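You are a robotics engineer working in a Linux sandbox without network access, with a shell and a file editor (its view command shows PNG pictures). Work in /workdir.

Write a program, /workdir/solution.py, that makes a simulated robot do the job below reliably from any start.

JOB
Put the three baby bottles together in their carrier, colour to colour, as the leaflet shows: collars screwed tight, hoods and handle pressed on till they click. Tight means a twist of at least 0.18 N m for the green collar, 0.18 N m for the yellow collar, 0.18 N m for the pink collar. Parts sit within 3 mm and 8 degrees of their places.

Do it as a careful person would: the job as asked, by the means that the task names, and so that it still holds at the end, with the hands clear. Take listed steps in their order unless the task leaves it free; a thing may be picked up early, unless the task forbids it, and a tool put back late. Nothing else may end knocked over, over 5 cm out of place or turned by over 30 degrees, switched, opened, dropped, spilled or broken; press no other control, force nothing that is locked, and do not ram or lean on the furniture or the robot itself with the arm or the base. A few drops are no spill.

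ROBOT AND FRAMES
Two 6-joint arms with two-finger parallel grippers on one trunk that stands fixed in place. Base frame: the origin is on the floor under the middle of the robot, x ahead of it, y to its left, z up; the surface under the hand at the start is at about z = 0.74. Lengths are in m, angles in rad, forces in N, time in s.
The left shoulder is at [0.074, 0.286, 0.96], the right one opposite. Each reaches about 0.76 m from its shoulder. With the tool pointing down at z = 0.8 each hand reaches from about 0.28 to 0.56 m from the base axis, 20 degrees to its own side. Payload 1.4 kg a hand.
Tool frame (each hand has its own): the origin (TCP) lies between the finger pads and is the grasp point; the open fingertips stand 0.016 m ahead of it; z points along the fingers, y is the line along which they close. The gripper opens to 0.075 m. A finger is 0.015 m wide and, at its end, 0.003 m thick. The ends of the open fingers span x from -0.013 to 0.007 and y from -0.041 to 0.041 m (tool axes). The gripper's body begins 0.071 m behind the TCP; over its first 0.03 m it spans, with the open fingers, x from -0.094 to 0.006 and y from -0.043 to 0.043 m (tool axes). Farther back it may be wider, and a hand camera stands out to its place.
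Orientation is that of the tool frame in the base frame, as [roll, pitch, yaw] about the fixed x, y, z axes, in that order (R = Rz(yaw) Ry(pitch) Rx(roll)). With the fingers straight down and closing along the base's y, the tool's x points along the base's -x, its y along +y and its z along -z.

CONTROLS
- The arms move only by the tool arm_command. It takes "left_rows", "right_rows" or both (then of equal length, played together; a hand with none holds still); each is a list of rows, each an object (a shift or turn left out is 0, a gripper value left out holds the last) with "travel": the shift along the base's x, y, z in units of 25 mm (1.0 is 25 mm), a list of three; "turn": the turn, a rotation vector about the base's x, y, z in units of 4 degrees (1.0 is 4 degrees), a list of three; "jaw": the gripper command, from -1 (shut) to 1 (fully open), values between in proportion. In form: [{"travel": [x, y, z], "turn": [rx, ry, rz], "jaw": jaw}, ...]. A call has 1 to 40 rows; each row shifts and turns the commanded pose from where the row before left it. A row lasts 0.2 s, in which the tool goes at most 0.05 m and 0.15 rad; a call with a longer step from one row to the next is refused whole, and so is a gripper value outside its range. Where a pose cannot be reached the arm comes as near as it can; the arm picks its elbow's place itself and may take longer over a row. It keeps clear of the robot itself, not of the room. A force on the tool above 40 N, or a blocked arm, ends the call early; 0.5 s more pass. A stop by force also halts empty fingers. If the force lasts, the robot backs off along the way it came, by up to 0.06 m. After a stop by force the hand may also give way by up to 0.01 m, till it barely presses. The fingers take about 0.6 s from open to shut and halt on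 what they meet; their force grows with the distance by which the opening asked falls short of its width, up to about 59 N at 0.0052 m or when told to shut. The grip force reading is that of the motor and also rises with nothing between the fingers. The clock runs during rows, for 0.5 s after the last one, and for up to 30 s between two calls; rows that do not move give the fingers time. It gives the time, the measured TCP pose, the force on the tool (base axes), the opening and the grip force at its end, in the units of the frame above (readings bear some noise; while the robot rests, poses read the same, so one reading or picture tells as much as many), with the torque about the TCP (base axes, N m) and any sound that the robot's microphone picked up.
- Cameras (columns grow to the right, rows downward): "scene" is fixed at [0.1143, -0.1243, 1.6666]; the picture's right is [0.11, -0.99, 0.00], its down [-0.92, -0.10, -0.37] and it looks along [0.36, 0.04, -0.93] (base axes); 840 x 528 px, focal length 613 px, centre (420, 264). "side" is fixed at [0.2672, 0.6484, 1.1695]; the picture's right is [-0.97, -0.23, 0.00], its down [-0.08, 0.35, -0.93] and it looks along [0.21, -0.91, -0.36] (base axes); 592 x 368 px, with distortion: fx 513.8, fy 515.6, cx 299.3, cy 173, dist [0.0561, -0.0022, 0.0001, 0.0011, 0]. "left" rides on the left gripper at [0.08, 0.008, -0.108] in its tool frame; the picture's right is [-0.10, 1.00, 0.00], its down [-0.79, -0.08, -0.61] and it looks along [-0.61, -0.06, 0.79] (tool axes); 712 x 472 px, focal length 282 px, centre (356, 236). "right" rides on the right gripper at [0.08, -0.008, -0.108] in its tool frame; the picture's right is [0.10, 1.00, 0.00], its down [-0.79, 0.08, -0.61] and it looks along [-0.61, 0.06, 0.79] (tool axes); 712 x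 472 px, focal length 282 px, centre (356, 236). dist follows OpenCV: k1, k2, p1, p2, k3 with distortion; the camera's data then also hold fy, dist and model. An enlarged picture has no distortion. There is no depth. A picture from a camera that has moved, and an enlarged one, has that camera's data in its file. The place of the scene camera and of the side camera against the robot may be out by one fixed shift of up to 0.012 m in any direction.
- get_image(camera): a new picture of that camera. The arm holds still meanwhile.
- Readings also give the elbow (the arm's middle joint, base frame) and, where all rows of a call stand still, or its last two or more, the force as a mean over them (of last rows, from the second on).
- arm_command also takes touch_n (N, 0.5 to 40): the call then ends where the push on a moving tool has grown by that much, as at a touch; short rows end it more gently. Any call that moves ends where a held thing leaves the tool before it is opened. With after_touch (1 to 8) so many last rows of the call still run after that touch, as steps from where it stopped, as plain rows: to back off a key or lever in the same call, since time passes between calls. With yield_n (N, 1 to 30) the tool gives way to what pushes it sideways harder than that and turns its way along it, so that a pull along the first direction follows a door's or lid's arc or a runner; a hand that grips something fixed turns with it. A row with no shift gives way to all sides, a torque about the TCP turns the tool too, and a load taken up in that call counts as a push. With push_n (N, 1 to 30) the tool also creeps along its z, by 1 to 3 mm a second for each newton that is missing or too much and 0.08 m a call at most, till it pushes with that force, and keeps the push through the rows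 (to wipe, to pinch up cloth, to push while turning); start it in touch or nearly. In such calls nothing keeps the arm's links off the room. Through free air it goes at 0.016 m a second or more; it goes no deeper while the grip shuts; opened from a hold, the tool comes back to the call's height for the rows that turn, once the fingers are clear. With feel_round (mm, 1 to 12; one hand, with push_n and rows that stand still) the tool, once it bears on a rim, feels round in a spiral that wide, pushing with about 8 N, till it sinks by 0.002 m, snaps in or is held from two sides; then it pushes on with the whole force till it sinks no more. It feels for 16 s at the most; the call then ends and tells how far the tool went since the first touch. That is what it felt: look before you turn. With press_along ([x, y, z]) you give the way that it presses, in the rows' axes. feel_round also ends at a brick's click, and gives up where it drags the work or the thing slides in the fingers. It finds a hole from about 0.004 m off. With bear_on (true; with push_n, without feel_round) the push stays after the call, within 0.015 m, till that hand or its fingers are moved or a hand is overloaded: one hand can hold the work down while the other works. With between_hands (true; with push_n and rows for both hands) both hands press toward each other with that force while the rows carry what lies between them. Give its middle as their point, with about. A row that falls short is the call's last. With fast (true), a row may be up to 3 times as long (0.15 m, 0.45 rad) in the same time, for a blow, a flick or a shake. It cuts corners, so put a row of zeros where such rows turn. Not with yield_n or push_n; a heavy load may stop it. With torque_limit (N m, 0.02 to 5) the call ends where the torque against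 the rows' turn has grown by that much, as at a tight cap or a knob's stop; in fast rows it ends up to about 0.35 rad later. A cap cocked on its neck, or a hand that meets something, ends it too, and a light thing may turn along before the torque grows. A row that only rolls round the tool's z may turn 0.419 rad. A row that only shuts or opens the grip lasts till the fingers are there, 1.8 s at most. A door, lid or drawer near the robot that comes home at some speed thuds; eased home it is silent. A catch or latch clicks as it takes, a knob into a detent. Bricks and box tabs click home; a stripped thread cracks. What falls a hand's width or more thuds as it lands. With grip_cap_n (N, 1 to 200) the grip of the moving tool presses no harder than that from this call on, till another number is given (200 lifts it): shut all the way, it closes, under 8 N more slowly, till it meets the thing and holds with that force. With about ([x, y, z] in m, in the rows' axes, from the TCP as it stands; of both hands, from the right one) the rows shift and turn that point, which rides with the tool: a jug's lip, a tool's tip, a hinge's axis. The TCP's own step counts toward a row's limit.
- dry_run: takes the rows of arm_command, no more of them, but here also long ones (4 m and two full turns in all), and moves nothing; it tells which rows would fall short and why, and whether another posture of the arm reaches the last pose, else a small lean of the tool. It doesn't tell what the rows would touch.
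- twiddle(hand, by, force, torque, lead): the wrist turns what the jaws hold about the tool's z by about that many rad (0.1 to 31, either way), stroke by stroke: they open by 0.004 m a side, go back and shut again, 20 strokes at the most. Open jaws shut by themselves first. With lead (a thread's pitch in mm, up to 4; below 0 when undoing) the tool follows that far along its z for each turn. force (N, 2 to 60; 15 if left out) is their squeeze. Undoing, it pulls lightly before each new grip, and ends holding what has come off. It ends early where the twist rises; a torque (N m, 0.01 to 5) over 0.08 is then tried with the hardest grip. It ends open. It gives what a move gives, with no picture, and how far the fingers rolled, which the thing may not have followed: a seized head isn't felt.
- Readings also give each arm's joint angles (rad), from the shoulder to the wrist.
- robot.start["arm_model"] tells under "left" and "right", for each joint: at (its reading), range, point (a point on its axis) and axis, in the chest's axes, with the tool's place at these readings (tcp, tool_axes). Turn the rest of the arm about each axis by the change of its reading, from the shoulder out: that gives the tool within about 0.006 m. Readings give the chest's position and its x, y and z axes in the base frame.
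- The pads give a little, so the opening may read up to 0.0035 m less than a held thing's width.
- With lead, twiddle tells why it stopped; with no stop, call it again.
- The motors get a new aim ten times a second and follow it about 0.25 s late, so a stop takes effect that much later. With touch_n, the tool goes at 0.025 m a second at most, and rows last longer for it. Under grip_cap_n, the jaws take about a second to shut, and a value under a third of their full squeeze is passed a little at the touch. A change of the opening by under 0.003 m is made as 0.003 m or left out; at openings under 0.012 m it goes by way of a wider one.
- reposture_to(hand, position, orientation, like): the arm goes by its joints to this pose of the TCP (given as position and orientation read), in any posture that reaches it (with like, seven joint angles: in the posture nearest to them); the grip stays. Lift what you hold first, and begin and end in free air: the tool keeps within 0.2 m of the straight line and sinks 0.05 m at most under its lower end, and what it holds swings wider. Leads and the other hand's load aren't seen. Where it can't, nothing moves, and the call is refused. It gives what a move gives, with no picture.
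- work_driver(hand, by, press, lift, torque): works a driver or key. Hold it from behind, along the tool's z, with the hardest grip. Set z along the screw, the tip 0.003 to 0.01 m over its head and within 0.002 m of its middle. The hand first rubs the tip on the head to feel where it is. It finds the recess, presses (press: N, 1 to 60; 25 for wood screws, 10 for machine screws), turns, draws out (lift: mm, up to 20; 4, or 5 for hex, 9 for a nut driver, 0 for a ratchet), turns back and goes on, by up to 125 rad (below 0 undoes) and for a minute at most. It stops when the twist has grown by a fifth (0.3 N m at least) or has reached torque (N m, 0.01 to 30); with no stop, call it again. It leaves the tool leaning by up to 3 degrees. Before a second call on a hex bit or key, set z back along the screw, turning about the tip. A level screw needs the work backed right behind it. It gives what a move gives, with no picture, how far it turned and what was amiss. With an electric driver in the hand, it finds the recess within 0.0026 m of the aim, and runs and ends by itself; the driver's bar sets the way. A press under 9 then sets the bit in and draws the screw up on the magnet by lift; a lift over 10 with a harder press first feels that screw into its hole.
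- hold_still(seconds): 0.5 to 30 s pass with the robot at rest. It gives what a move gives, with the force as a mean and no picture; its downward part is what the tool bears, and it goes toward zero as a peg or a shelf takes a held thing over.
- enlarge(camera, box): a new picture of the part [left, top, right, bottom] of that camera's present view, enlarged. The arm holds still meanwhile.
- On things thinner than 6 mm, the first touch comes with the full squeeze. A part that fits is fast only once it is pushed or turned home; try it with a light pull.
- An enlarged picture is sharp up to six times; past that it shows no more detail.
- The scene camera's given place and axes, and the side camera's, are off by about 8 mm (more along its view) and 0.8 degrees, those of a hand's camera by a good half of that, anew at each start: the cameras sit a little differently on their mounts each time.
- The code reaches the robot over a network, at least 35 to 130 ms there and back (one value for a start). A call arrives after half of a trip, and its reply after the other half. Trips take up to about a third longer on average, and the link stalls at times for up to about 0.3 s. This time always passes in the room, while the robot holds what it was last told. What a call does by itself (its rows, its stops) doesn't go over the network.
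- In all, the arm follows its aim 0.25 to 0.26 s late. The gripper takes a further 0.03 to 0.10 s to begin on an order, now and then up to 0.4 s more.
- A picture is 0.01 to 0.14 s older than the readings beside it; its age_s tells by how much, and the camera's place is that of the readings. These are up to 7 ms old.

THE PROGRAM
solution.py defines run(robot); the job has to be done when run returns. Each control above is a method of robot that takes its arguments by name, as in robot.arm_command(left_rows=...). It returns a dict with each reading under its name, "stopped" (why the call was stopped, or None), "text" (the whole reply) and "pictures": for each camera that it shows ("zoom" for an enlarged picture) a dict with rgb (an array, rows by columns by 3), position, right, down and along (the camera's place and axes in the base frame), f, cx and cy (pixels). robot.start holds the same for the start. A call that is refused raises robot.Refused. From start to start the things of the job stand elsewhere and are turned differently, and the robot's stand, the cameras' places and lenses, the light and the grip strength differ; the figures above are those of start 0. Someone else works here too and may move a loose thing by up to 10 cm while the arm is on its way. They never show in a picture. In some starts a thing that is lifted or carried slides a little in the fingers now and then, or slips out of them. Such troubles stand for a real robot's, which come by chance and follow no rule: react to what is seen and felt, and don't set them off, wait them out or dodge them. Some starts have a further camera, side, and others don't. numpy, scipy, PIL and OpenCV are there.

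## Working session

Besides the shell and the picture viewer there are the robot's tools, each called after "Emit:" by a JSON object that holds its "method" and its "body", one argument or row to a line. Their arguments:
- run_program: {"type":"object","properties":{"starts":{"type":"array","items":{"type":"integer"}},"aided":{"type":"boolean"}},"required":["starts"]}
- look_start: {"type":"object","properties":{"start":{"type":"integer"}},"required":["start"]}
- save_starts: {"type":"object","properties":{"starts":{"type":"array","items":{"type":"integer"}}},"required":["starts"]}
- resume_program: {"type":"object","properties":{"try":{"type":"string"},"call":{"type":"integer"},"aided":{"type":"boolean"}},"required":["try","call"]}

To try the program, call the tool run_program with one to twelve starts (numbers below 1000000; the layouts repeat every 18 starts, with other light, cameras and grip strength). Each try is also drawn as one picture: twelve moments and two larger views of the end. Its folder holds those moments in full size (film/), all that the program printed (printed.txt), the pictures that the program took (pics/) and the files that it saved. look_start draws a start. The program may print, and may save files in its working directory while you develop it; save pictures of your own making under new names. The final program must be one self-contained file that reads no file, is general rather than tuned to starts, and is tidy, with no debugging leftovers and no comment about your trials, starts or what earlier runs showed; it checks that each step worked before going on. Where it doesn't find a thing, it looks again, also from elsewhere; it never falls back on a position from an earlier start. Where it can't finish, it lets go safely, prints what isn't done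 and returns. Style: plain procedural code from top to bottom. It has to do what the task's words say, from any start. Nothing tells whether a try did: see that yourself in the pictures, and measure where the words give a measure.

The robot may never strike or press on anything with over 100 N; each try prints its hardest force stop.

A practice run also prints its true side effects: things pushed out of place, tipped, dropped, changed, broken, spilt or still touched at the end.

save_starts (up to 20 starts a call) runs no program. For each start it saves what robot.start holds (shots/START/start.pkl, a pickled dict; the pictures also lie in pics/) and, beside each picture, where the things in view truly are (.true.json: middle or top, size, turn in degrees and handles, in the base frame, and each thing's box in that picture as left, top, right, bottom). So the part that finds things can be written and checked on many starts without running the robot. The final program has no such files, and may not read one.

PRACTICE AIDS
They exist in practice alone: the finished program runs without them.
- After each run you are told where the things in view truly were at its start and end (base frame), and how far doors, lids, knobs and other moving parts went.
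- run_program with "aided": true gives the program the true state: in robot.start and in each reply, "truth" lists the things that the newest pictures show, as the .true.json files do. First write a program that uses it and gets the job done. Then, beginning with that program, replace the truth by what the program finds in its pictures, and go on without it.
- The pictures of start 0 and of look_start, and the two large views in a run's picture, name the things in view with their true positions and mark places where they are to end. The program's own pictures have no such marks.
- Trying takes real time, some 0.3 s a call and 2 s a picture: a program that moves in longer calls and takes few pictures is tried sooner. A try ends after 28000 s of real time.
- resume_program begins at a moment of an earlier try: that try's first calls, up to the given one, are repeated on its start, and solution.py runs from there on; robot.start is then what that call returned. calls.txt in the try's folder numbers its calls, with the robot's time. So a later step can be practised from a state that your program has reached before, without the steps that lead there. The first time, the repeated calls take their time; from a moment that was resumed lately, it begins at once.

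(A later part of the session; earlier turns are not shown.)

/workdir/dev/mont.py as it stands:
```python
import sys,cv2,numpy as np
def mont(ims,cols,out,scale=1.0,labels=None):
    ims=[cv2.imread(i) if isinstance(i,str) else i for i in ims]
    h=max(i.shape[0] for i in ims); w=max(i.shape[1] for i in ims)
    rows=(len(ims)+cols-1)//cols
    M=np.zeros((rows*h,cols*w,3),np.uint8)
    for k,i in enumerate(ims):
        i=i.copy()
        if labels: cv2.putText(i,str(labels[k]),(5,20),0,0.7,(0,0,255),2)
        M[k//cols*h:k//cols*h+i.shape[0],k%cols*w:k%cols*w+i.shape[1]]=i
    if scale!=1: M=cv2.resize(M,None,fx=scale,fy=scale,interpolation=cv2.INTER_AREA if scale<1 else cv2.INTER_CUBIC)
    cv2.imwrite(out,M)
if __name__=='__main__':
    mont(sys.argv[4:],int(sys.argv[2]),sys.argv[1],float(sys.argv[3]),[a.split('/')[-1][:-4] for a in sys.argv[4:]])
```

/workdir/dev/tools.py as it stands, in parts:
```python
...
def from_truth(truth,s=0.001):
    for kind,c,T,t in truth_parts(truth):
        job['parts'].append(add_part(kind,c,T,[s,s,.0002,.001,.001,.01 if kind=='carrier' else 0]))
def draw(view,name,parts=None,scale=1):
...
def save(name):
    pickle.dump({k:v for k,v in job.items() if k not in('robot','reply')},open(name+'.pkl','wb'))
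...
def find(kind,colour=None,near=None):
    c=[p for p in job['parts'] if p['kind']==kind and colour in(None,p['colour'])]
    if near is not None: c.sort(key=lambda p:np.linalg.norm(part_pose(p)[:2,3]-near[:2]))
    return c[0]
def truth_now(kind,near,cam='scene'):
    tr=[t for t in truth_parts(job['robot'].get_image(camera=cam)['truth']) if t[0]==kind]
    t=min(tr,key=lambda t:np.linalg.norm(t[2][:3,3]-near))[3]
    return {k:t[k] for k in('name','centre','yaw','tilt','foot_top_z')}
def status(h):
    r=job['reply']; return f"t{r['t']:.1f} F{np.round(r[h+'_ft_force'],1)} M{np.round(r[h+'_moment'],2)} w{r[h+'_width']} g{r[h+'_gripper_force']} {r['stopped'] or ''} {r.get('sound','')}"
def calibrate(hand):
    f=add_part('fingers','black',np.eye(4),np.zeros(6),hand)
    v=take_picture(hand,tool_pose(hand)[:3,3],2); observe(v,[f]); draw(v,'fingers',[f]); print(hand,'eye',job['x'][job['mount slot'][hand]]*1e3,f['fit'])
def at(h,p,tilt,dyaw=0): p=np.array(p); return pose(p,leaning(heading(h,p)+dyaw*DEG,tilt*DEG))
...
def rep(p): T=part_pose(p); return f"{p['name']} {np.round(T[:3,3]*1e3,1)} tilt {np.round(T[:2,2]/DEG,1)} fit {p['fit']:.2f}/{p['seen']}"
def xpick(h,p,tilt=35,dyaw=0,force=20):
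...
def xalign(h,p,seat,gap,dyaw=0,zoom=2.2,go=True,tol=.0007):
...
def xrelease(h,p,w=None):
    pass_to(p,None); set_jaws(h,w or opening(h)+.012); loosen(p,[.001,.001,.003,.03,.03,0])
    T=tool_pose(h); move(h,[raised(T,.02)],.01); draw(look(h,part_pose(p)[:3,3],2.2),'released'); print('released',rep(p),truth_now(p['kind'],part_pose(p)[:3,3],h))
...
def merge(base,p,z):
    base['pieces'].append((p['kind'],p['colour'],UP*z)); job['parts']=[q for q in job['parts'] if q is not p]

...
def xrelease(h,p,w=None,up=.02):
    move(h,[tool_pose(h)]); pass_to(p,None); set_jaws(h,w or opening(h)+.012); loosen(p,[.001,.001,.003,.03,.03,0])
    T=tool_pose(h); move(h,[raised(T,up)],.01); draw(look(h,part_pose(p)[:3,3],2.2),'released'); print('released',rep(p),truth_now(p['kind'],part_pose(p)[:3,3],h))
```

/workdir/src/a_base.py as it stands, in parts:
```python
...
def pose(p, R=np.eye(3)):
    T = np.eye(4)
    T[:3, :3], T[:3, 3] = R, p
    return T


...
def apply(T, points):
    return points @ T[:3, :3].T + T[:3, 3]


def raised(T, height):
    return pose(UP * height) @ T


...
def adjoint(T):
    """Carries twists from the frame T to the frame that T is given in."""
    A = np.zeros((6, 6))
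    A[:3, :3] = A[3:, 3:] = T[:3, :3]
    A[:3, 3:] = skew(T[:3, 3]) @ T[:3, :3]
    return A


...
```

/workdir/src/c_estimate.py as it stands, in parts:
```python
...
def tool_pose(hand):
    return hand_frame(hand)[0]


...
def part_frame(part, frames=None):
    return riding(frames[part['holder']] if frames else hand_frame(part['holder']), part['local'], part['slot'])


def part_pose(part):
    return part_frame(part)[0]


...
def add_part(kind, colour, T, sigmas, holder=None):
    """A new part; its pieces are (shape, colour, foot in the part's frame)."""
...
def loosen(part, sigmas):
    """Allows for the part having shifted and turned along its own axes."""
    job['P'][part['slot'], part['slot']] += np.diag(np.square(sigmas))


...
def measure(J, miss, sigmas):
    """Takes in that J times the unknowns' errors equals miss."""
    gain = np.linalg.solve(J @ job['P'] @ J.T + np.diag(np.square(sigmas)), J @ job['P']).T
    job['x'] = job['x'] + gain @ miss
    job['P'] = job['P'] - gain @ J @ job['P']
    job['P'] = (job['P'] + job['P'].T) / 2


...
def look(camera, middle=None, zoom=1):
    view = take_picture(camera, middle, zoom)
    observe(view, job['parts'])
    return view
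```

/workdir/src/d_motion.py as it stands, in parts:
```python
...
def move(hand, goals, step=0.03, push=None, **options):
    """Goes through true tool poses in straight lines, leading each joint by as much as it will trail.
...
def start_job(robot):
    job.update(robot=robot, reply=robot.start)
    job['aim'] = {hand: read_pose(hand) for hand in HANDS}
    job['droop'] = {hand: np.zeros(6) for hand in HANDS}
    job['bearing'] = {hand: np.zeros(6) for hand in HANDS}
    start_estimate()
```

```bash
cd /workdir; cat src/c_estimate.py src/d_motion.py
```

```text
from b_shapes import *
# ---------------------------------------------------------------- the running estimate
# One Kalman filter holds the errors of both arms, of the cameras' mounts and of every part's pose.

JITTER = np.array([4, 3, 3, 4, 4, 4]) * 1e-3
ARM_ERRORS = np.r_[0.015, 0.03, 0.03, 0.05, 0.03, 0.03,      # joint offsets
                   0, 0.002, 0.004, 0.015, 0.015, 0,         # sag for each N m of load
                   JITTER,                                   # play, which changes as a joint moves
                   0.012, 0.012, 0.012, 0.015, 0.015, 0]     # place and lean of the arm's base
MOUNT_ERRORS = {'scene': [0.008, 0.008, 0.014, 0.012, 0.012, 0.012], 'left': [0.004, 0.004, 0.006, 0.005, 0.005, 0.005]}
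MOUNT_ERRORS['right'] = MOUNT_ERRORS['left']

# a finger in mm: tool x, distance from its inner face, tool z
FINGER_OUTSIDE = np.array([(6.5, 0, 16.5), (6.5, 2.7, 16.5), (6.5, 7.5, -10.4), (6.5, 20.8, -42)]) * MM
FINGER_INSIDE = np.array([(-4.6, 0, 16), (-13, 0, 8), (-26, 0.5, -8), (-40, 1.9, -20)]) * MM
# its cross-sections: tool z, x of the back edge, thickness
FINGER_SLICES = np.array([(16.5, -5, 2.7), (8, -13, 4.3), (-10.4, -29, 7.5), (-48, -80, 23.5), (-62, -94, 23.5)]) * MM


def new_slot(sigmas):
    """Adds unknowns to the estimate and gives their place in it."""
    size, count = len(job['x']), len(sigmas)
    job['x'], job['P'] = np.pad(job['x'], (0, count)), np.pad(job['P'], (0, count))
    job['P'][size:, size:] = np.diag(np.square(sigmas))
    return slice(size, size + count)


def camera_pose(picture):
    axes = np.array([picture['right'], picture['down'], picture['along']]).T
    return pose(picture['position'], Rotation.from_matrix(axes).as_matrix())


def start_estimate():
    job.update(x=np.zeros(0), P=np.zeros((0, 0)), parts=[], mount={})
    job['arm slot'] = {hand: new_slot(ARM_ERRORS) for hand in HANDS}
    job['mount slot'] = {camera: new_slot(sigmas) for camera, sigmas in MOUNT_ERRORS.items()}
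    for camera in MOUNT_ERRORS:
        picture = job['robot'].get_image(camera=camera)['pictures'][camera]
        carrier = read_pose(camera) if camera in HANDS else np.eye(4)
        job['mount'][camera] = {'T': inverse(carrier) @ camera_pose(picture), 'f': picture['f'],
                                'centre': np.array([picture['cx'], picture['cy']]), 'size': np.array(picture['rgb'].shape[1::-1])}


def hand_frame(hand, reading=None):
    """The true tool pose for a reading, and how it depends on the unknowns. With no hand, the base frame."""
    J = np.zeros((6, len(job['x'])))
    if hand not in HANDS:
        return np.eye(4), J
    reading = read_pose(hand) if reading is None else reading
    arm, slot = posture(hand, reading), job['arm slot'][hand]
    joints = np.c_[np.eye(6), np.diag(gravity_load(arm)), np.eye(6)]
    base = adjoint(pose(arm_base(hand)))
    errors = job['x'][slot]
    J[:, slot] = np.c_[joint_twists(arm).T @ joints, base]
    return screw(base @ errors[18:]) @ turned_by(arm, joints @ errors[:18], reading), J


def tool_pose(hand):
    return hand_frame(hand)[0]


def reading_for(hand, T):
    """What the arm reads when its tool truly is at T."""
    reading = T
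    for _ in range(3):
        reading = reading @ inverse(hand_frame(hand, reading)[0]) @ T
    return reading


def all_frames():
    return {holder: hand_frame(holder) for holder in HANDS + (None,)}


def riding(frame, local, slot):
    """Pose and dependence on the unknowns of something that rides on a frame."""
    T, J = frame[0] @ local @ screw(job['x'][slot]), frame[1].copy()
    J[:, slot] += adjoint(T)
    return T, J


def part_frame(part, frames=None):
    return riding(frames[part['holder']] if frames else hand_frame(part['holder']), part['local'], part['slot'])


def part_pose(part):
    return part_frame(part)[0]


def camera_frame(camera, frames=None):
    frame = frames[camera if camera in HANDS else None] if frames else hand_frame(camera)
    return riding(frame, job['mount'][camera]['T'], job['mount slot'][camera])


def add_part(kind, colour, T, sigmas, holder=None):
    """A new part; its pieces are (shape, colour, foot in the part's frame)."""
    if kind == 'carrier':
        pieces = [('ring', tint, foot) for tint, foot in RING_AT.items()] + [('peg', 'white', PEG_AT)]
    else:
        pieces = [(kind, colour, np.zeros(3))] if kind in SHAPES else []
    return {'kind': kind, 'colour': colour, 'name': f'{colour} {kind}', 'pieces': pieces, 'holder': holder,
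            'local': T, 'slot': new_slot(sigmas), 'seen': 0, 'fit': 0.0}


def loosen(part, sigmas):
    """Allows for the part having shifted and turned along its own axes."""
    job['P'][part['slot'], part['slot']] += np.diag(np.square(sigmas))


def put_at(part, T, sigmas):
    """Forgets what was known of a part's pose and takes it to be at T."""
    slot = part['slot']
    job['x'][slot] = job['P'][slot] = job['P'][:, slot] = 0
    part.update(holder=None, local=T)
    loosen(part, sigmas)


def pass_to(part, holder):
    """From now on the part rides on this hand or, with None, stays where it is."""
    T, J = part_frame(part)
    carrier, carrier_J = hand_frame(holder)
    change = np.eye(len(job['x']))
    change[part['slot']] = adjoint(inverse(T)) @ (J - carrier_J)
    job['P'] = change @ job['P'] @ change.T
    job['x'][part['slot']] = 0
    part.update(holder=holder, local=inverse(carrier) @ T)


def measure(J, miss, sigmas):
    """Takes in that J times the unknowns' errors equals miss."""
    gain = np.linalg.solve(J @ job['P'] @ J.T + np.diag(np.square(sigmas)), J @ job['P']).T
    job['x'] = job['x'] + gain @ miss
    job['P'] = job['P'] - gain @ J @ job['P']
    job['P'] = (job['P'] + job['P'].T) / 2


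def joints_moved(hand, angles):
    """Forgets the play of each joint as far as it has turned."""
    kept = np.exp(-np.sqrt(abs(angles) / 0.3))
    index = job['arm slot'][hand].start + 12 + np.arange(6)
    job['x'][index] *= kept
    job['P'][index] *= kept[:, None]
    job['P'][:, index] *= kept
    job['P'][index, index] += JITTER ** 2 * (1 - kept ** 2)


# ---------------------------------------------------------------- fitting the estimate to a picture

def slab(upper, lower):
    return ConvexHull([(x, y, z) for z, back, thick in (upper, lower) for x in (back, 6.5 * MM) for y in (0, thick)]).equations


FINGER_HULLS = [slab(FINGER_SLICES[i], FINGER_SLICES[i + 1]) for i in range(len(FINGER_SLICES) - 1)]
PALM_HULL = ConvexHull([(x, y, z) for x in (-0.094, 0.009) for y in (-0.048, 0.048) for z in (-0.056, -0.1)]).equations


def hull_covers(hull, points, eye):
    at_eye, at_point = hull[:, :3] @ eye + hull[:, 3] - 0.6 * MM, points @ hull[:, :3].T + hull[:, 3] - 0.6 * MM
    crossing = at_eye / np.where(abs(at_eye - at_point) < 1e-9, 1e-9, at_eye - at_point)
    enter = np.where(at_eye > 0, np.where(at_point > 0, 2, crossing), 0).max(1)
    return enter < np.where((at_eye <= 0) & (at_point > 0), crossing, 1).min(1)


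def hands_cover(frames, points, eye):
    """Which points the grippers hide from the eye."""
    hidden = np.zeros(len(points), bool)
    for hand in HANDS:
        local = apply(inverse(frames[hand][0]), np.r_[[eye], points])
        hidden |= hull_covers(PALM_HULL, local[1:], local[0])
        for sign in (-1, 1):
            finger = local * [1, sign, 1] - [0, opening(hand) / 2, 0]
            for hull in FINGER_HULLS:
                hidden |= hull_covers(hull, finger[1:], finger[0])
    return hidden


def finger_outline(hand):
    rows = []
    for sign in (-1, 1):
        for corners, outward, counts in ((FINGER_OUTSIDE, [0, sign, 1], (3, 14, 16)), (FINGER_INSIDE, [-0.3, -sign, 0], (4, 8, 6))):
            corners = (corners + [0, opening(hand) / 2, 0]) * [1, sign, 1]
            for start, end, count in zip(corners, corners[1:], counts):
                points = np.linspace(start, end, count + 2)[1:-1]
                rows.append(np.c_[points, np.tile(np.r_[unit(end - start), outward], (count, 1))])
    rows = np.concatenate(rows)
    return {'points': rows[:, :3], 'along': rows[:, 3:6], 'outward': rows[:, 6:], 'bore': np.zeros(len(rows), bool)}


def moved(edge, T):
    return dict(edge, points=apply(T, edge['points']), along=edge['along'] @ T[:3, :3].T, outward=edge['outward'] @ T[:3, :3].T)


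def solids(frames):
    """Every piece of every part as (part, shape, colour, foot, axis)."""
    found = []
    for part in job['parts']:
        T = part_frame(part, frames)[0]
        found += [(part, SHAPES[shape], colour, apply(T, foot), T[:3, 2]) for shape, colour, foot in part['pieces']]
    return found


def visible_edges(view, part, frames, pieces, border=2):
    """The outlines of a part's pieces that the camera should see, as (colour, outline in the part's frame)."""
    if part['kind'] == 'fingers':
        return [('black', finger_outline(part['holder']))]
    T, eye = part_frame(part, frames)[0], view['T'][:3, 3]
    edges = []
    for name, colour, foot in part['pieces']:
        shape, foot, axis = SHAPES[name], apply(T, foot), T[:3, 2]
        middle = foot + axis * shape['height'] / 2
        pixel, depth = project(view, middle)
        size = np.hypot(shape['radius'], shape['height'] / 2)
        if not in_picture(view, pixel, depth, border - 1.5 * view['f'] * size / max(depth, 0.02)):
            continue
        edge = outline(shape, foot, axis, eye, max(0.8 * MM, 3 * depth / view['f']))
        if part['kind'] == 'teat' and part['holder']:
            across = frames[part['holder']][0][:3, 1]
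            squash = max(0, 1 - (opening(part['holder']) + 1.5 * MM) / TEAT_WIDTH)
            edge['points'] -= squash * np.outer((edge['points'] - foot) @ across, across)
        edge = only(edge, in_picture(view, *project(view, edge['points']), border))
        for _, other, _, other_foot, other_axis in pieces:
            off = other_foot + other_axis * other['height'] / 2 - middle
            close = np.linalg.norm(np.cross(off, unit(eye - middle))) < size + np.hypot(other['radius'], other['height'] / 2)
            if close and len(edge['points']) and not (other is shape and np.allclose(other_foot, foot)):
                edge = only(edge, ~covers(other, other_foot, other_axis, edge['points'], eye, 0.2 * MM))
        edge = only(edge, ~hands_cover(frames, edge['points'], eye))
        if len(edge['points']) >= 4:
            edges.append((colour, moved(edge, inverse(T))))
    return edges


def colour_map(view, colour):
    if colour not in view:
        view[colour] = likeness(view['rgb'], colour)
    return view[colour]


def rough_fit(view, parts):
    """Shifts the parts' outlines over the picture, as far as their places are in doubt, till they cover their colours."""
    frames = all_frames()
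    view['T'], camera_J = camera_frame(view['camera'], frames)
    pieces = solids(frames)
    edges = [visible_edges(view, part, frames, pieces, -20) for part in parts]
    shown = [(part, edge) for part, edge in zip(parts, edges) if edge]
    for group in [[pair for pair in shown if pair[0]['holder'] is None]] + [[pair] for pair in shown]:
        outlines, slopes = [], []
        for part, edge in group:
            T, J = part_frame(part, frames)
            outlines += [(colour, moved(each, T)) for colour, each in edge]
            middle = outlines[-1][1]['points'].mean(0)
            slopes.append(misfit(view, np.array([middle, middle]), {'normals': np.eye(2), 'goal': 0})[1] @ (J - camera_J))
        if not group:
            continue
        slope = np.mean(slopes, axis=0)
        doubt = slope @ job['P'] @ slope.T
        radius = min(3.5 * np.sqrt(np.linalg.eigvalsh(doubt)[1]), 150)
        if radius < 10:
            continue
        grid = np.linspace(-radius, radius, 31)
        shifts, depth = np.stack(np.meshgrid(grid, grid), -1).reshape(-1, 2), max(2, radius / 15)
        score, count = np.zeros(len(shifts)), 0
        for colour, edge in outlines:
            pixels, normals = (values[::2, None] for values in edge_normals(view, edge))
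            inside, outside = (sample(colour_map(view, colour), pixels + sign * depth * normals + shifts) for sign in (-1, 1))
            score, count = score + (inside * (1 - outside)).sum(0), count + len(pixels)
        score = score / count - 0.012 * (shifts @ np.linalg.inv(doubt + 4 * np.eye(2)) * shifts).sum(1)
        if score.max() > 0.25 and count >= 10:
            measure(slope, shifts[score.argmax()], [1 + depth] * 2)
            frames = all_frames()
            view['T'], camera_J = camera_frame(view['camera'], frames)


def model_error(view, T):
    """How far one picture can mislead about a part's pose, as a twist's covariance."""
    ray = T[:3, 3] - view['T'][:3, 3]
    distance, ray = np.linalg.norm(ray), unit(ray)
    error = np.diag([(0.1 * MM + 0.15 * distance / view['f']) ** 2] * 3 + [0.004 ** 2] * 3)
    error[:3, :3] += np.outer(ray, ray) * (0.005 * distance) ** 2
    A = adjoint(pose(T[:3, 3]))
    return A @ error @ A.T


def fine_fit(view, parts, x0, reaches):
    """Draws the outlines onto the picture's edges. Gives the new covariance and notes how well each part fits."""
    P, count = job['P'], len(parts)
    blocks = [slice(6 * i, 6 * i + 6) for i in range(count)]
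    slack = np.zeros(6 * count)
    frames = all_frames()
    view['T'], camera_J = camera_frame(view['camera'], frames)
    for number, reach in enumerate(reaches):
        if number % 2 == 0:
            pieces = solids(frames)
            edges = [visible_edges(view, part, frames, pieces) for part in parts]
        matches = []
        for part, block, edge in zip(parts, blocks, edges):
            T = screw(slack[block]) @ part_frame(part, frames)[0]
            matches.append([dict(match_edges(view, moved(each, T), colour, reach), points=each['points']) for colour, each in edge])
        for spread in reach * np.array([0.5, 0.3, 0.2]):
            M, H, S = np.zeros((6 * count, len(x0))), np.zeros((6 * count, 6 * count)), np.zeros((6 * count, 6 * count))
            pull = np.zeros(6 * count)
            for part, block, found in zip(parts, blocks, matches):
                T, J = part_frame(part, frames)
                M[block], S[block, block] = J - camera_J, model_error(view, T)
                tolerance = 1 + 0.2 * MM * view['f'] / np.linalg.norm(T[:3, 3] - view['T'][:3, 3])
                scale = max(spread, 0.6 * tolerance)
                part['seen'] = good = 0
                for match in found:
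                    miss, slope = misfit(view, apply(screw(slack[block]) @ T, match['points']), match)
                    weight = match['weight'] / (1 + (miss / scale) ** 2) ** 2 / (2 * scale) ** 2
                    H[block, block] += slope.T @ (slope * weight[:, None])
                    pull[block] += slope.T @ (weight * miss)
                    part['seen'] += len(miss)
                    good += ((abs(miss) < tolerance) & (match['weight'] > 0.3)).sum()
                part['fit'] = good / max(part['seen'], 1)
            system = np.eye(6 * count) + H @ (M @ P @ M.T + S)
            share = np.linalg.solve(system, pull + H @ (M @ (job['x'] - x0) + slack))
            job['x'], slack = x0 + P @ M.T @ share, S @ share
            frames = all_frames()
            view['T'], camera_J = camera_frame(view['camera'], frames)
    P = P - P @ M.T @ np.linalg.solve(system, H @ M @ P)
    return (P + P.T) / 2


def observe(view, parts):
    """Updates the estimate from a picture; parts that don't fit it are left out."""
    x0, P0 = job['x'].copy(), job['P']
    for part in parts:
        part.update(seen=0, fit=0.0)
    rough_fit(view, parts)
    job['P'] = P0
    frames = all_frames()
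    pieces = solids(frames)
    parts = [part for part in parts if visible_edges(view, part, frames, pieces)]
    reaches = (12, 8, 5, 3)
    while parts:
        P = fine_fit(view, parts, x0, reaches)
        fitting = [part for part in parts if part['fit'] > 0.5 and part['seen'] >= 12]
        if len(fitting) == len(parts):
            job['P'] = P
            return
        parts, reaches = fitting, (4,)
    job['x'] = x0


def take_picture(camera, middle=None, zoom=1):
    """A picture, enlarged about the given point if zoom is more than 1."""
    mount = job['mount'][camera]
    T = camera_frame(camera)[0]
    if zoom > 1:
        half = mount['size'] / zoom / 2
        centre = np.clip(project(dict(mount, T=T), middle)[0], half, mount['size'] - half)
        picture = job['robot'].enlarge(camera=camera, box=np.r_[centre - half, centre + half].tolist())['pictures']['zoom']
    else:
        picture = job['robot'].get_image(camera=camera)['pictures'][camera]
    return {'camera': camera, 'T': T, 'rgb': picture['rgb'].astype(np.float32) / 255, 'f': picture['f'],
            'centre': np.array([picture['cx'], picture['cy']]) - 0.5}


def look(camera, middle=None, zoom=1):
    view = take_picture(camera, middle, zoom)
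    observe(view, job['parts'])
    return view
from c_estimate import *
# ---------------------------------------------------------------- moving a hand

STIFFNESS = np.array([80.0, 80, 80, 10, 10, 10])       # N m for each radian that a joint trails its command
STICTION = np.array([3, 13, 8, 8, 7, 6]) * 1e-3        # how far it trails before it moves


def trail(hand):
    """By how much each joint trails its command."""
    return posture(hand, job['aim'][hand])['angles'] - posture(hand, read_pose(hand))['angles']


def take_reply(reply):
    """Keeps the estimate and the commanded poses in step with what a call has done."""
    before = {hand: posture(hand, read_pose(hand))['angles'] for hand in HANDS}
    job['reply'] = reply
    for hand in HANDS:
        joints_moved(hand, posture(hand, read_pose(hand))['angles'] - before[hand])
    if 'log' in job: job['log'].append((dict(job['aim']), {k: v for k, v in job['reply'].items() if k not in ('pictures', 'truth')}))  # DEV
    return reply['stopped'] or ('out of reach' if 'out of reach' in reply['text'] else None)


def command(hand, aims, jaw=None, **options):
    """Sends the hand's command through these poses. Gives why it was stopped, or None."""
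    path = [job['aim'][hand]]
    for aim in aims:
        path += list(line(path[-1], aim, 0.045, 0.14))
    rows = [{'travel': ((B[:3, 3] - A[:3, 3]) / 0.025).tolist(), 'turn': (rotvec(B[:3, :3] @ A[:3, :3].T) / (4 * DEG)).tolist()}
            for A, B in zip(path, path[1:])]
    if jaw is not None:
        rows[0]['jaw'] = jaw
    job['aim'][hand] = path[-1]
    for first in range(0, len(rows), 40):
        stopped = take_reply(job['robot'].arm_command(**{hand + '_rows': rows[first:first + 40]}, **options))
        if stopped:
            job['aim'][hand] = read_pose(hand)
            return stopped
    return None


def move(hand, goals, step=0.03, push=None, **options):
    """Goes through true tool poses in straight lines, leading each joint by as much as it will trail.
    With push, a twist's counterpart (force, torque about the origin), the hand bears on what it meets."""
    path = [read_pose(hand)]
    for goal in goals:
        path += list(line(path[-1], reading_for(hand, goal), step, min(0.11, 4 * step)))
    arms = [posture(hand, T) for T in path]
    lead = np.clip(trail(hand) - job['droop'][hand] - job['bearing'][hand], -STICTION, STICTION)
    aims = []
    for before, arm, T in zip(arms, arms[1:], path[1:]):
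        turn = arm['angles'] - before['angles']
        lead = np.clip(lead + np.sign(turn) * np.maximum(abs(turn) - 0.0008, 0) * STICTION / 0.004, -STICTION, STICTION)
        bearing = np.zeros(6) if push is None else joint_twists(arm) @ push / STIFFNESS
        aims.append(turned_by(arm, job['droop'][hand] + lead + bearing, T))
    stopped = command(hand, aims, **options)
    job['bearing'][hand] = bearing * (not stopped)
    if push is None and not stopped:
        lag = trail(hand) - job['droop'][hand]
        job['droop'][hand] = np.clip(job['droop'][hand] + lag - np.clip(lag, -STICTION, STICTION), -0.03, 0.03)
    return stopped


def pressing(point, force, torque=0.0):
    """A push straight down through a point, with a torque about the upright."""
    return np.r_[-force * UP, np.cross(point, -force * UP) + torque * UP]


def settle(hand, goal, tolerance, tries=6):
    """Corrects the tool's place in free air till it is within tolerance of the goal."""
    for _ in range(tries):
        T = tool_pose(hand)
        miss = (goal[:3, 3] - T[:3, 3]) * [1, 1, 0.7]
        if np.linalg.norm(miss) < tolerance and np.linalg.norm(rotvec(goal[:3, :3] @ T[:3, :3].T)) < 0.02:
            return True
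        move(hand, [goal], 0.01)
    return False


def jaw_for(width):
    return float(np.clip(width / 0.0375 - 1, -1, 1))


def set_jaws(hand, width, **options):
    return command(hand, [job['aim'][hand]], jaw_for(width), **options)


def start_job(robot):
    job.update(robot=robot, reply=robot.start)
    job['aim'] = {hand: read_pose(hand) for hand in HANDS}
    job['droop'] = {hand: np.zeros(6) for hand in HANDS}
    job['bearing'] = {hand: np.zeros(6) for hand in HANDS}
    start_estimate()
```

```bash
cd /workdir; cat dev/tools.py; cat solution.py; cat m.sh
```

```text
import sys,pickle,time; sys.path.insert(0,'/workdir/src'); sys.path.insert(0,'/workdir/dev')
from d_motion import *
np.set_printoptions(precision=2,suppress=True,linewidth=200)
def truth_parts(truth):
    out=[]
    for t in truth:
        w=t['name'].split(); kind={'insert':'vent'}.get(w[-1],w[-1])
        if kind not in SHAPES and kind!='carrier': continue
        c={'vent':'blue','teat':'amber','carrier':'white'}.get(kind,w[0])
        out.append((kind,c,pose([t['centre'][0],t['centre'][1],t['foot_top_z'][0]],rot(UP*t['yaw']*DEG) if kind=='carrier' else np.eye(3)),t))
    return out
def from_truth(truth,s=0.001):
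    for kind,c,T,t in truth_parts(truth):
        job['parts'].append(add_part(kind,c,T,[s,s,.0002,.001,.001,.01 if kind=='carrier' else 0]))
def draw(view,name,parts=None,scale=1):
    im=np.ascontiguousarray((view['rgb'][:,:,::-1]*255).astype(np.uint8))
    if scale!=1: im=cv2.resize(im,None,fx=scale,fy=scale,interpolation=cv2.INTER_CUBIC)
    fr=all_frames(); view['T']=camera_frame(view['camera'],fr)[0]; pcs=solids(fr)
    for p in parts or job['parts']:
        T=part_frame(p,fr)[0]; u=None
        for c,e in visible_edges(view,p,fr,pcs):
            U=project(view,apply(T,e['points']))[0]
            for u in U: cv2.circle(im,tuple(int(t) for t in((u+.5)*scale-.5)*8),7,(0,0,255) if p['fit']>.5 else (255,255,0),-1,cv2.LINE_AA,3)
        if u is not None: cv2.putText(im,f"{p['fit']:.2f}",tuple(int(t) for t in U.mean(0)*scale),0,.45,(255,255,255),1,cv2.LINE_AA)
    job['n']=job.get('n',0)+1
    cv2.putText(im,f"{job['n']} {name}",(4,14),0,.5,(255,0,255),1,cv2.LINE_AA)
    cv2.imwrite(f"v{job['n']:03d}.jpg",im,[1,88])
    if view['f']>400 and view['camera']!='scene': keep(view,f"{job['n']:03d}")
def save(name):
    pickle.dump({k:v for k,v in job.items() if k not in('robot','reply')},open(name+'.pkl','wb'))
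def load(robot,path):
    job.update(pickle.load(open(path,'rb'))); job.update(robot=robot,reply=robot.start)
def find(kind,colour=None,near=None):
    c=[p for p in job['parts'] if p['kind']==kind and colour in(None,p['colour'])]
    if near is not None: c.sort(key=lambda p:np.linalg.norm(part_pose(p)[:2,3]-near[:2]))
    return c[0]
def truth_now(kind,near,cam='scene'):
    tr=[t for t in truth_parts(job['robot'].get_image(camera=cam)['truth']) if t[0]==kind]
    t=min(tr,key=lambda t:np.linalg.norm(t[2][:3,3]-near))[3]
    return {k:t[k] for k in('name','centre','yaw','tilt','foot_top_z')}
def status(h):
    r=job['reply']; return f"t{r['t']:.1f} F{np.round(r[h+'_ft_force'],1)} M{np.round(r[h+'_moment'],2)} w{r[h+'_width']} g{r[h+'_gripper_force']} {r['stopped'] or ''} {r.get('sound','')}"
def calibrate(hand):
    f=add_part('fingers','black',np.eye(4),np.zeros(6),hand)
    v=take_picture(hand,tool_pose(hand)[:3,3],2); observe(v,[f]); draw(v,'fingers',[f]); print(hand,'eye',job['x'][job['mount slot'][hand]]*1e3,f['fit'])
def at(h,p,tilt,dyaw=0): p=np.array(p); return pose(p,leaning(heading(h,p)+dyaw*DEG,tilt*DEG))
TIP={'bottle':62,'vent':6,'teat':5,'collar':2.5,'hood':3,'handle':110}
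def grasp_pose(kind,foot,yaw,tilt):
    R=leaning(yaw,tilt)
    return pose(foot+UP*TIP[kind]*MM-2.5*MM*np.array([np.cos(yaw),np.sin(yaw),0])-R@[.0065,0,.0165],R)
def transit(h,goal,z=1.0,**k):
    A=tool_pose(h); move(h,[raised(A,z-A[2,3]),raised(goal,z-goal[2,3]),goal],**k)
def rep(p): T=part_pose(p); return f"{p['name']} {np.round(T[:3,3]*1e3,1)} tilt {np.round(T[:2,2]/DEG,1)} fit {p['fit']:.2f}/{p['seen']}"
def xpick(h,p,tilt=35,dyaw=0,force=20):
    foot=part_pose(p)[:3,3]; yaw=heading(h,foot)+dyaw*DEG; k=p['kind']
    g=lambda: grasp_pose(k,part_pose(p)[:3,3],yaw,tilt*DEG)
    up=SHAPES[k]['height']-TIP[k]*MM+.015
    transit(h,raised(g(),up),jaw=jaw_for(2*SHAPES[k]['radius']+.018)); draw(look(h),'hover')
    settle(h,raised(g(),up),.002,2); move(h,[raised(g(),.006)],.01); draw(look(h,foot+UP*.02,1.6),'near'); settle(h,g(),.0015,3)
    print('grasp miss',(g()-tool_pose(h))[:3,3]*1e3,status(h))
    set_jaws(h,0,grip_cap_n=force); print('shut',status(h))
    loosen(p,[.0015,.0015,.0003,.02,.02,0]); pass_to(p,h)
    move(h,[raised(tool_pose(h),.025)],.01); loosen(p,[.0005,.0005,.0005,.02,.02,0])
    draw(look(h,part_pose(p)[:3,3]+UP*SHAPES[k]['height']/2,1.6 if k=='bottle' else 2.5),'held'); print('held',rep(p),'in tool',(inverse(tool_pose(h))@part_pose(p))[:3,3]*1e3,status(h))
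def hold_pose(h,p,foot,yaw):
    """tool pose that stands the held part upright at foot"""
    L=inverse(tool_pose(h))@part_pose(p); a=L[:3,2]
    R=leaning(yaw,np.arctan2(-a[0],-a[2])); b=R@a; R=rot(np.cross(b,UP))@R
    return pose(foot-R@L[:3,3],R)
def xalign(h,p,seat,gap,dyaw=0,zoom=2.2,go=True,tol=.0007):
    yaw=heading(h,seat())+dyaw*DEG
    g=lambda d: hold_pose(h,p,seat()+UP*d,yaw)
    if go:
        transit(h,g(gap+.012)); loosen(p,[.0005,.0005,.0005,.01,.01,0]); draw(look(h,seat()+UP*(gap+.01),1.4),'over')
    for i in range(7):
        move(h,[g(gap)],.01); v=look(h,seat()+UP*(gap+.005),zoom); m=(part_pose(p)[:3,3]-seat()-UP*gap)*1e3; print('  off',m,part_pose(p)[:2,2]/DEG)
        if np.linalg.norm(m[:2])<tol*1e3 and abs(m[2])<2: break
    draw(v,'aligned'); return g
def xrelease(h,p,w=None):
    pass_to(p,None); set_jaws(h,w or opening(h)+.012); loosen(p,[.001,.001,.003,.03,.03,0])
    T=tool_pose(h); move(h,[raised(T,.02)],.01); draw(look(h,part_pose(p)[:3,3],2.2),'released'); print('released',rep(p),truth_now(p['kind'],part_pose(p)[:3,3],h))
def keep(view,name):
    job.setdefault('kept',[]); d={k:v for k,v in job.items() if k not in('robot','kept','log')}; d['reply']={k:v for k,v in job['reply'].items() if k not in('pictures','truth')}
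    v={k:view[k] for k in('camera','f','centre','T')}; v['rgb']=(view['rgb']*255).round().astype(np.uint8)
    pickle.dump((v,d),open(f"k_{name}.pkl",'wb'))
def unkeep(path):
    v,d=pickle.load(open(path,'rb')); job.clear(); job.update(d); v['rgb']=v['rgb'].astype(np.float32)/255; return v

def torques(h):
    r=job['reply']; T=read_pose(h); a=posture(h,T); J=np.c_[np.cross(a['axes'],T[:3,3]-a['points']),a['axes']]
    return J@np.r_[r[h+'_ft_force'],r[h+'_moment']]
def merge(base,p,z):
    base['pieces'].append((p['kind'],p['colour'],UP*z)); job['parts']=[q for q in job['parts'] if q is not p]

def xinsert(h,p,base,seat,engage,dyaw=0,force=3,zoom=2.5,done=.0015,go=True):
    g=xalign(h,p,seat,engage+.003,dyaw,zoom,go=go,tol=.001)
    for i in range(6):
        d=(part_pose(p)[:3,3]-seat())[2]
        move(h,[g(max(d-.005,0))],.004,push=pressing(seat(),force)); loosen(p,[.0003,.0003,.0005,.02,.02,0]); loosen(base,[.0003,.0003,.0002,.01,.01,0])
        job['P'][job['arm slot'][h],job['arm slot'][h]]+=np.diag(np.r_[np.zeros(12),np.full(6,.002),np.zeros(6)]**2)
        v=look(h,seat()+UP*.012,zoom); m=part_pose(p)[:3,3]-seat(); print('  in',m*1e3,rep(p),rep(base),status(h)); draw(v,'in')
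        if m[2]<done: break
    return g
def xrelease(h,p,w=None,up=.02):
    move(h,[tool_pose(h)]); pass_to(p,None); set_jaws(h,w or opening(h)+.012); loosen(p,[.001,.001,.003,.03,.03,0])
    T=tool_pose(h); move(h,[raised(T,up)],.01); draw(look(h,part_pose(p)[:3,3],2.2),'released'); print('released',rep(p),truth_now(p['kind'],part_pose(p)[:3,3],h))
import sys; sys.path.insert(0,'/workdir/dev')
from tools import *
def run(robot):
    start_job(robot)
    for h in HANDS:
        move(h,[raised(tool_pose(h),.05),at(h,[.33,.42*SIDE[h],1.05],60)]); calibrate(h)
    from_truth(robot.get_image(camera='scene')['truth'],.0005)
    job['parts'].append(add_part('handle','white',pose([.527,-.202,.74]),[.001,.001,.0002,.001,.001,0]))
    look('scene')
    for h in HANDS[::-1]:
        s=SIDE[h]
        for p,tilt,dy in (([.33,.2*s,1.0],5,0),([.45,.1*s,.98],25,0)):
            move(h,[at(h,p,tilt,dy)]); look(h)
        if h=='right': move(h,[at(h,[.3,.42*s,1.05],20)])
    h='left'; car=find('carrier')
    for c,dy in (('pink',-10),('yellow',0),('green',0)):
        b=find('bottle',c); xpick(h,b,25 if c=='pink' else 35,dy)
        seat=lambda: apply(part_pose(car),RING_AT[c])
        xinsert(h,b,car,seat,.021,dyaw=10,zoom=1.6); xrelease(h,b,up=.03)
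    save('s1'); print('SAVED',job['reply']['t'])
    b=find('bottle','yellow'); v=find('vent',near=np.array([.31,.02])); xpick(h,v,30,dyaw=0,force=12)
    xinsert(h,v,b,lambda: apply(part_pose(b),UP*.101),.011,done=.006); xrelease(h,v); merge(b,v,.101)
    t=find('teat',near=np.array([.38,.104])); xpick(h,t,30,dyaw=22,force=5)
    xinsert(h,t,b,lambda: apply(part_pose(b),UP*.114),.004,force=2); xrelease(h,t); merge(b,t,.114)
    save('s2'); print('SAVED',job['reply']['t'])
#!/bin/bash
# m.sh run cols scale n1 n2 ... : montage of debug pictures
r=$1; c=$2; s=$3; shift 3; f=""
for n in "$@"; do f="$f $(ls runs/$r/v$(printf %03d $n).jpg)"; done
python3 -c "
import sys; sys.path.insert(0,'dev')
from mont import mont
mont(sys.argv[1:],$c,'view/a.png',$s)" $f
```

View /workdir/start0/pics/000_scene.png

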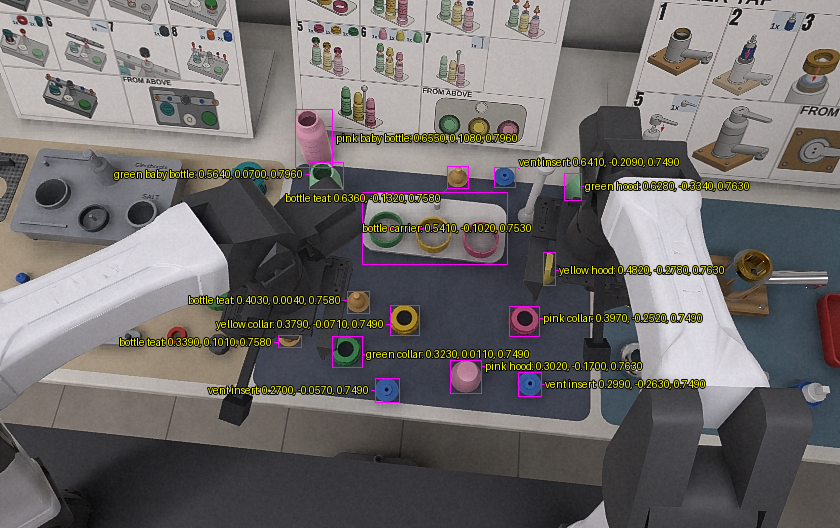

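```bash
cd /workdir; ls view pics runs/013_start14 | head -120; cat shots/14/*.true.json 2>/dev/null | head -50; ls shots/14 shots/14/pics; sed -n 1,40p runs/013_start14/calls.txt; tail -30 runs/013_start14/printed.txt
```

```text
pics:

runs/013_start14:
calls.txt
film
film.png
k_001.pkl
k_002.pkl
k_004.pkl
k_005.pkl
k_007.pkl
k_008.pkl
k_009.pkl
k_010.pkl
k_011.pkl
k_012.pkl
k_013.pkl
k_014.pkl
k_016.pkl
k_017.pkl
k_019.pkl
k_020.pkl
k_021.pkl
k_022.pkl
k_024.pkl
k_025.pkl
k_027.pkl
k_028.pkl
k_029.pkl
k_030.pkl
k_031.pkl
k_032.pkl
k_033.pkl
k_034.pkl
k_036.pkl
k_037.pkl
k_039.pkl
k_040.pkl
k_041.pkl
k_042.pkl
k_043.pkl
k_044.pkl
k_045.pkl
k_046.pkl
k_048.pkl
k_049.pkl
k_051.pkl
k_052.pkl
k_053.pkl
k_054.pkl
k_055.pkl
k_056.pkl
k_057.pkl
k_058.pkl
pics
printed.txt
s1.pkl
s2.pkl
solution.py
v001.jpg
v002.jpg
v003.jpg
v004.jpg
v005.jpg
v006.jpg
v007.jpg
v008.jpg
v009.jpg
v010.jpg
v011.jpg
v012.jpg
v013.jpg
v014.jpg
v015.jpg
v016.jpg
v017.jpg
v018.jpg
v019.jpg
v020.jpg
v021.jpg
v022.jpg
v023.jpg
v024.jpg
v025.jpg
v026.jpg
v027.jpg
v028.jpg
v029.jpg
v030.jpg
v031.jpg
v032.jpg
v033.jpg
v034.jpg
v035.jpg
v036.jpg
v037.jpg
v038.jpg
v039.jpg
v040.jpg
v041.jpg
v042.jpg
v043.jpg
v044.jpg
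v045.jpg
v046.jpg
v047.jpg
v048.jpg
v049.jpg
v050.jpg
v051.jpg
v052.jpg
v053.jpg
v054.jpg
v055.jpg
v056.jpg
v057.jpg
v058.jpg

view:
a.png
shots/14:
pics
start.pkl

shots/14/pics:
000_left.json
000_left.png
000_left.true.json
000_right.json
000_right.png
000_right.true.json
000_scene.json
000_scene.png
000_scene.true.json
000_side.json
000_side.png
000_side.true.json
1 0.1 s get_image
2 0.1 s get_image
3 0.2 s get_image
4 3.6 s arm_command
5 3.6 s enlarge
6 7.2 s arm_command
7 7.3 s enlarge
8 7.4 s get_image
9 7.4 s get_image
10 10.9 s arm_command
11 11.0 s get_image
12 13.2 s arm_command
13 13.2 s get_image
14 16.4 s arm_command
15 19.4 s arm_command
16 19.4 s get_image
17 21.6 s arm_command
18 21.6 s get_image
19 24.8 s arm_command
20 24.9 s get_image
21 26.1 s arm_command
22 28.0 s arm_command
23 28.0 s enlarge
24 29.2 s arm_command
25 30.0 s arm_command
26 32.1 s arm_command
27 33.3 s arm_command
28 33.4 s enlarge
29 38.6 s arm_command
30 38.6 s enlarge
31 39.9 s arm_command
32 39.9 s enlarge
33 40.9 s arm_command
34 41.0 s enlarge
35 41.9 s arm_command
36 42.0 s enlarge
37 43.0 s arm_command
38 43.0 s enlarge
39 44.0 s arm_command
40 44.0 s enlarge
SAVED 111.3
grasp miss [0.08 0.01 0.35] t121.2 F[-1.6  4.5  0.1] M[-0.04  0.01  0.  ] w0.0541 g0.1  
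shut t123.4 F[0.2 1.2 0.2] M[-0.03  0.03  0.01] w0.0331 g12.3  
held blue vent [312.9  22.6 762.9] tilt [ 0.4 -0.5] fit 0.74/170 in tool [ 6.31 -0.04 22.35] t124.5 F[ 1.3  0.3 -2.2] M[-0.05 -0.01 -0.03] w0.0331 g12.7  
  off [ 0.66 -0.26  0.25] [-0.02 -0.03]
  in [ 0.95  0.18 11.76] blue vent [454.3  50.5 852.9] tilt [-0.4  0.3] fit 0.04/166 yellow bottle [451.7  51.9 740.2] tilt [ 0.9 -0.9] fit 0.63/261 t131.8 F[ 2.  -0.6  8.4] M[0.11 0.06 0.01] w0.0324 g9.1  
  in [ 0.92  0.16 11.26] blue vent [454.4  49.8 852.5] tilt [-0.4  0.4] fit 0.09/139 yellow bottle [451.7  51.8 740.3] tilt [ 1.  -1.2] fit 0.66/257 t133.1 F[-4.9  2.   8.7] M[0.01 0.04 0.04] w0.0324 g9.3  
  in [ 0.82  0.27 11.08] blue vent [454.3  49.9 852.5] tilt [-0.4  0.4] fit 0.06/140 yellow bottle [451.7  51.9 740.5] tilt [ 1.  -1.3] fit 0.62/245 t134.5 F[-2.8  2.6  7.8] M[ 0.09 -0.02  0.02] w0.0324 g9.2  
  in [ 0.91  0.21 10.98] blue vent [454.4  49.7 852.6] tilt [-0.4  0.4] fit 0.06/139 yellow bottle [451.8  51.9 740.7] tilt [ 1.  -1.3] fit 0.61/245 t135.8 F[-3.   1.7  8.7] M[ 0.09  0.08 -0.01] w0.0324 g9.0  
  in [ 1.1   0.   10.96] blue vent [454.7  49.1 852.7] tilt [-0.6  0.4] fit 0.09/133 yellow bottle [451.7  51.8 740.8] tilt [ 1.1 -1.5] fit 0.63/258 t137.2 F[-2.   1.8  8.1] M[ 0.04  0.17 -0.04] w0.0324 g8.7  
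  in [ 1.09  0.07 10.81] blue vent [454.9  49.2 852.7] tilt [-0.5  0.4] fit 0.07/120 yellow bottle [451.8  51.7 741. ] tilt [ 1.1 -1.4] fit 0.62/248 t138.6 F[-4.8  4.2  7.9] M[ 0.    0.06 -0.02] w0.0324 g8.8  
released blue vent [454.7  48.4 849.2] tilt [-0.5  0.3] fit 0.90/132 {'name': 'vent insert', 'centre': [0.452, 0.051, 0.857], 'yaw': 42.0, 'tilt': 0, 'foot_top_z': [0.848, 0.865]}
grasp miss [ 0.8  -0.94  0.29] t149.2 F[ 0.3 -0.2  1.6] M[0.05 0.04 0.05] w0.0524 g0.0  
shut t152.6 F[-0.7 -0.4  1.3] M[0.   0.01 0.02] w0.0198 g12.2  
held amber teat [379.2 104.6 764.2] tilt [-0.7  0.5] fit 0.64/162 in tool [ 5.05 -0.36 21.9 ] t153.8 F[-0.9  0.4 -2.8] M[-0.04 -0.04  0.  ] w0.0205 g7.3  
  off [ 5.06 -0.79  3.16] [-1.25  0.76]
  off [ 2.55 -1.    2.77] [-0.6   0.37]
  off [ 2.7  -1.12  2.42] [-0.34  0.31]
  off [ 3.13 -1.26  2.27] [-0.51  0.2 ]
  off [ 2.92 -1.32  2.28] [-0.71  0.27]
  off [ 2.95 -1.24  2.13] [-0.59  0.36]
  off [ 2.36 -1.22  2.15] [-0.62  0.27]
  in [ 3.66 -0.68  6.99] amber teat [456.6  47.9 862.3] tilt [-0.6  0.2] fit 0.53/164 yellow bottle [451.7  51.9 741.3] tilt [ 0.6 -1.7] fit 0.54/200 t167.8 F[-2.3  2.3  7.5] M[-0.12 -0.07  0.01] w0.0207 g8.4  
  in [ 3.69 -0.98  6.43] amber teat [455.9  47.6 861.9] tilt [0.7 1.2] fit 0.76/157 yellow bottle [451.5  51.8 741.5] tilt [ 0.4 -1.6] fit 0.54/202 t169.2 F[ 2.5 -0.7  9.2] M[ 0.02 -0.01 -0.05] w0.0207 g8.2  
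  in [-0.07 -0.64  2.24] amber teat [452.7  48.4 858. ] tilt [-0.7 -1.2] fit 0.69/160 yellow bottle [451.5  51.7 741.8] tilt [ 0.7 -1.3] fit 0.68/193 t170.6 F[3.3 0.7 4.5] M[-0.04  0.07 -0.03] w0.0214 g6.8  
  in [-0.11 -1.08  3.23] amber teat [453.3  48.1 859.3] tilt [-0.5  0.2] fit 0.86/161 yellow bottle [451.4  51.6 742.1] tilt [ 1.  -1.2] fit 0.53/192 t172.5 F[ 0.4 -1.3  8.7] M[0.05 0.03 0.04] w0.0223 g7.3  
  in [-0.36 -0.98  3.22] amber teat [453.2  48.2 859.5] tilt [-0.5  0.1] fit 0.83/161 yellow bottle [451.4  51.6 742.3] tilt [ 1.1 -1.2] fit 0.54/189 t173.8 F[-3.7  3.   7.6] M[-0.11 -0.04 -0.01] w0.0223 g8.0  
  in [-0.67 -0.75  2.99] amber teat [452.9  48.6 859.4] tilt [-0.4  0.2] fit 0.82/165 yellow bottle [451.4  51.6 742.5] tilt [ 1.1 -1.1] fit 0.62/191 t175.1 F[-3.8  1.1  7.1] M[ 0.04 -0.12  0.11] w0.0223 g7.8  
released amber teat [452.8  49.  860.1] tilt [-0.2  0.3] fit 0.90/197 {'name': 'bottle teat', 'centre': [0.451, 0.05, 0.879], 'yaw': 0.0, 'tilt': 0, 'foot_top_z': [0.861, 0.897]}
SAVED 178.4
```

```bash
cd /workdir; cat >> dev/tools.py <<'EOF'

def shaken(h,s=.002):
    job['P'][job['arm slot'][h],job['arm slot'][h]]+=np.diag(np.r_[np.zeros(12),np.full(6,s),np.zeros(6)]**2)
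def stand(p,z):
    T,J=part_frame(p); A=adjoint(pose(-T[:3,3]))@J
    measure(A[2:5],np.r_[z-T[2,3],np.cross(T[:3,2],UP)[:2]],[.0002,.002,.002])
def xins(h,p,base,seat,engage,depths,dyaw=0,zoom=2.5,go=True):
    g=xalign(h,p,seat,engage+.003,dyaw,zoom,go=go,tol=.0008)
    for d in depths:
        move(h,[g(d)],.005); loosen(p,[.0003,.0003,.0005,.01,.01,0]); loosen(base,[.0005,.0005,0,.005*(base['kind']!='carrier'),.005*(base['kind']!='carrier'),.005*(base['kind']=='carrier')])
        v=look(h,seat()+UP*.012,zoom); m=part_pose(p)[:3,3]-seat(); print('  in',m*1e3,rep(p),rep(base),status(h)); draw(v,'in')
    return g
EOF
cat > solution.py <<'EOF'
import sys; sys.path.insert(0,'/workdir/dev')
from tools import *
def run(robot):
    start_job(robot)
    for h in HANDS:
        move(h,[raised(tool_pose(h),.05),at(h,[.33,.42*SIDE[h],1.05],60)]); calibrate(h)
    from_truth(robot.get_image(camera='scene')['truth'],.0005)
    job['parts'].append(add_part('handle','white',pose([.527,-.202,.74]),[.001,.001,.0002,.001,.001,0]))
    look('scene')
    for h in HANDS[::-1]:
        s=SIDE[h]
        for p,tilt,dy in (([.33,.2*s,1.0],5,0),([.45,.1*s,.98],25,0)):
            move(h,[at(h,p,tilt,dy)]); look(h)
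        if h=='right': move(h,[at(h,[.3,.42*s,1.05],20)])
    h='left'; car=find('carrier')
    for c,dy in (('pink',-10),('yellow',0),('green',0)):
        b=find('bottle',c); xpick(h,b,25 if c=='pink' else 35,dy)
        seat=lambda: apply(part_pose(car),RING_AT[c])
        xins(h,b,car,seat,.020,(.011,-.001),dyaw=10,zoom=1.6); xrelease(h,b,up=.03); stand(b,.747)
    save('s1'); print('SAVED',job['reply']['t'])
    b=find('bottle','green'); v=find('vent',near=np.array([.31,.02])); xpick(h,v,30,dyaw=0,force=12)
    xins(h,v,b,lambda: apply(part_pose(b),UP*.101),.011,(.004,)); xrelease(h,v); merge(b,v,.101); stand(b,.747)
    t=find('teat',near=np.array([.38,.104])); xpick(h,t,30,dyaw=22,force=5)
    xins(h,t,b,lambda: apply(part_pose(b),UP*.114),.004,(0.0,)); xrelease(h,t); merge(b,t,.114); stand(b,.747)
    save('s2'); print('SAVED',job['reply']['t'])
    move(h,[raised(tool_pose(h),.06)]); 
    c=find('collar','green'); look('scene'); print(rep(c),truth_now('collar',part_pose(c)[:3,3]))
EOF
```

```text
(no output)
```

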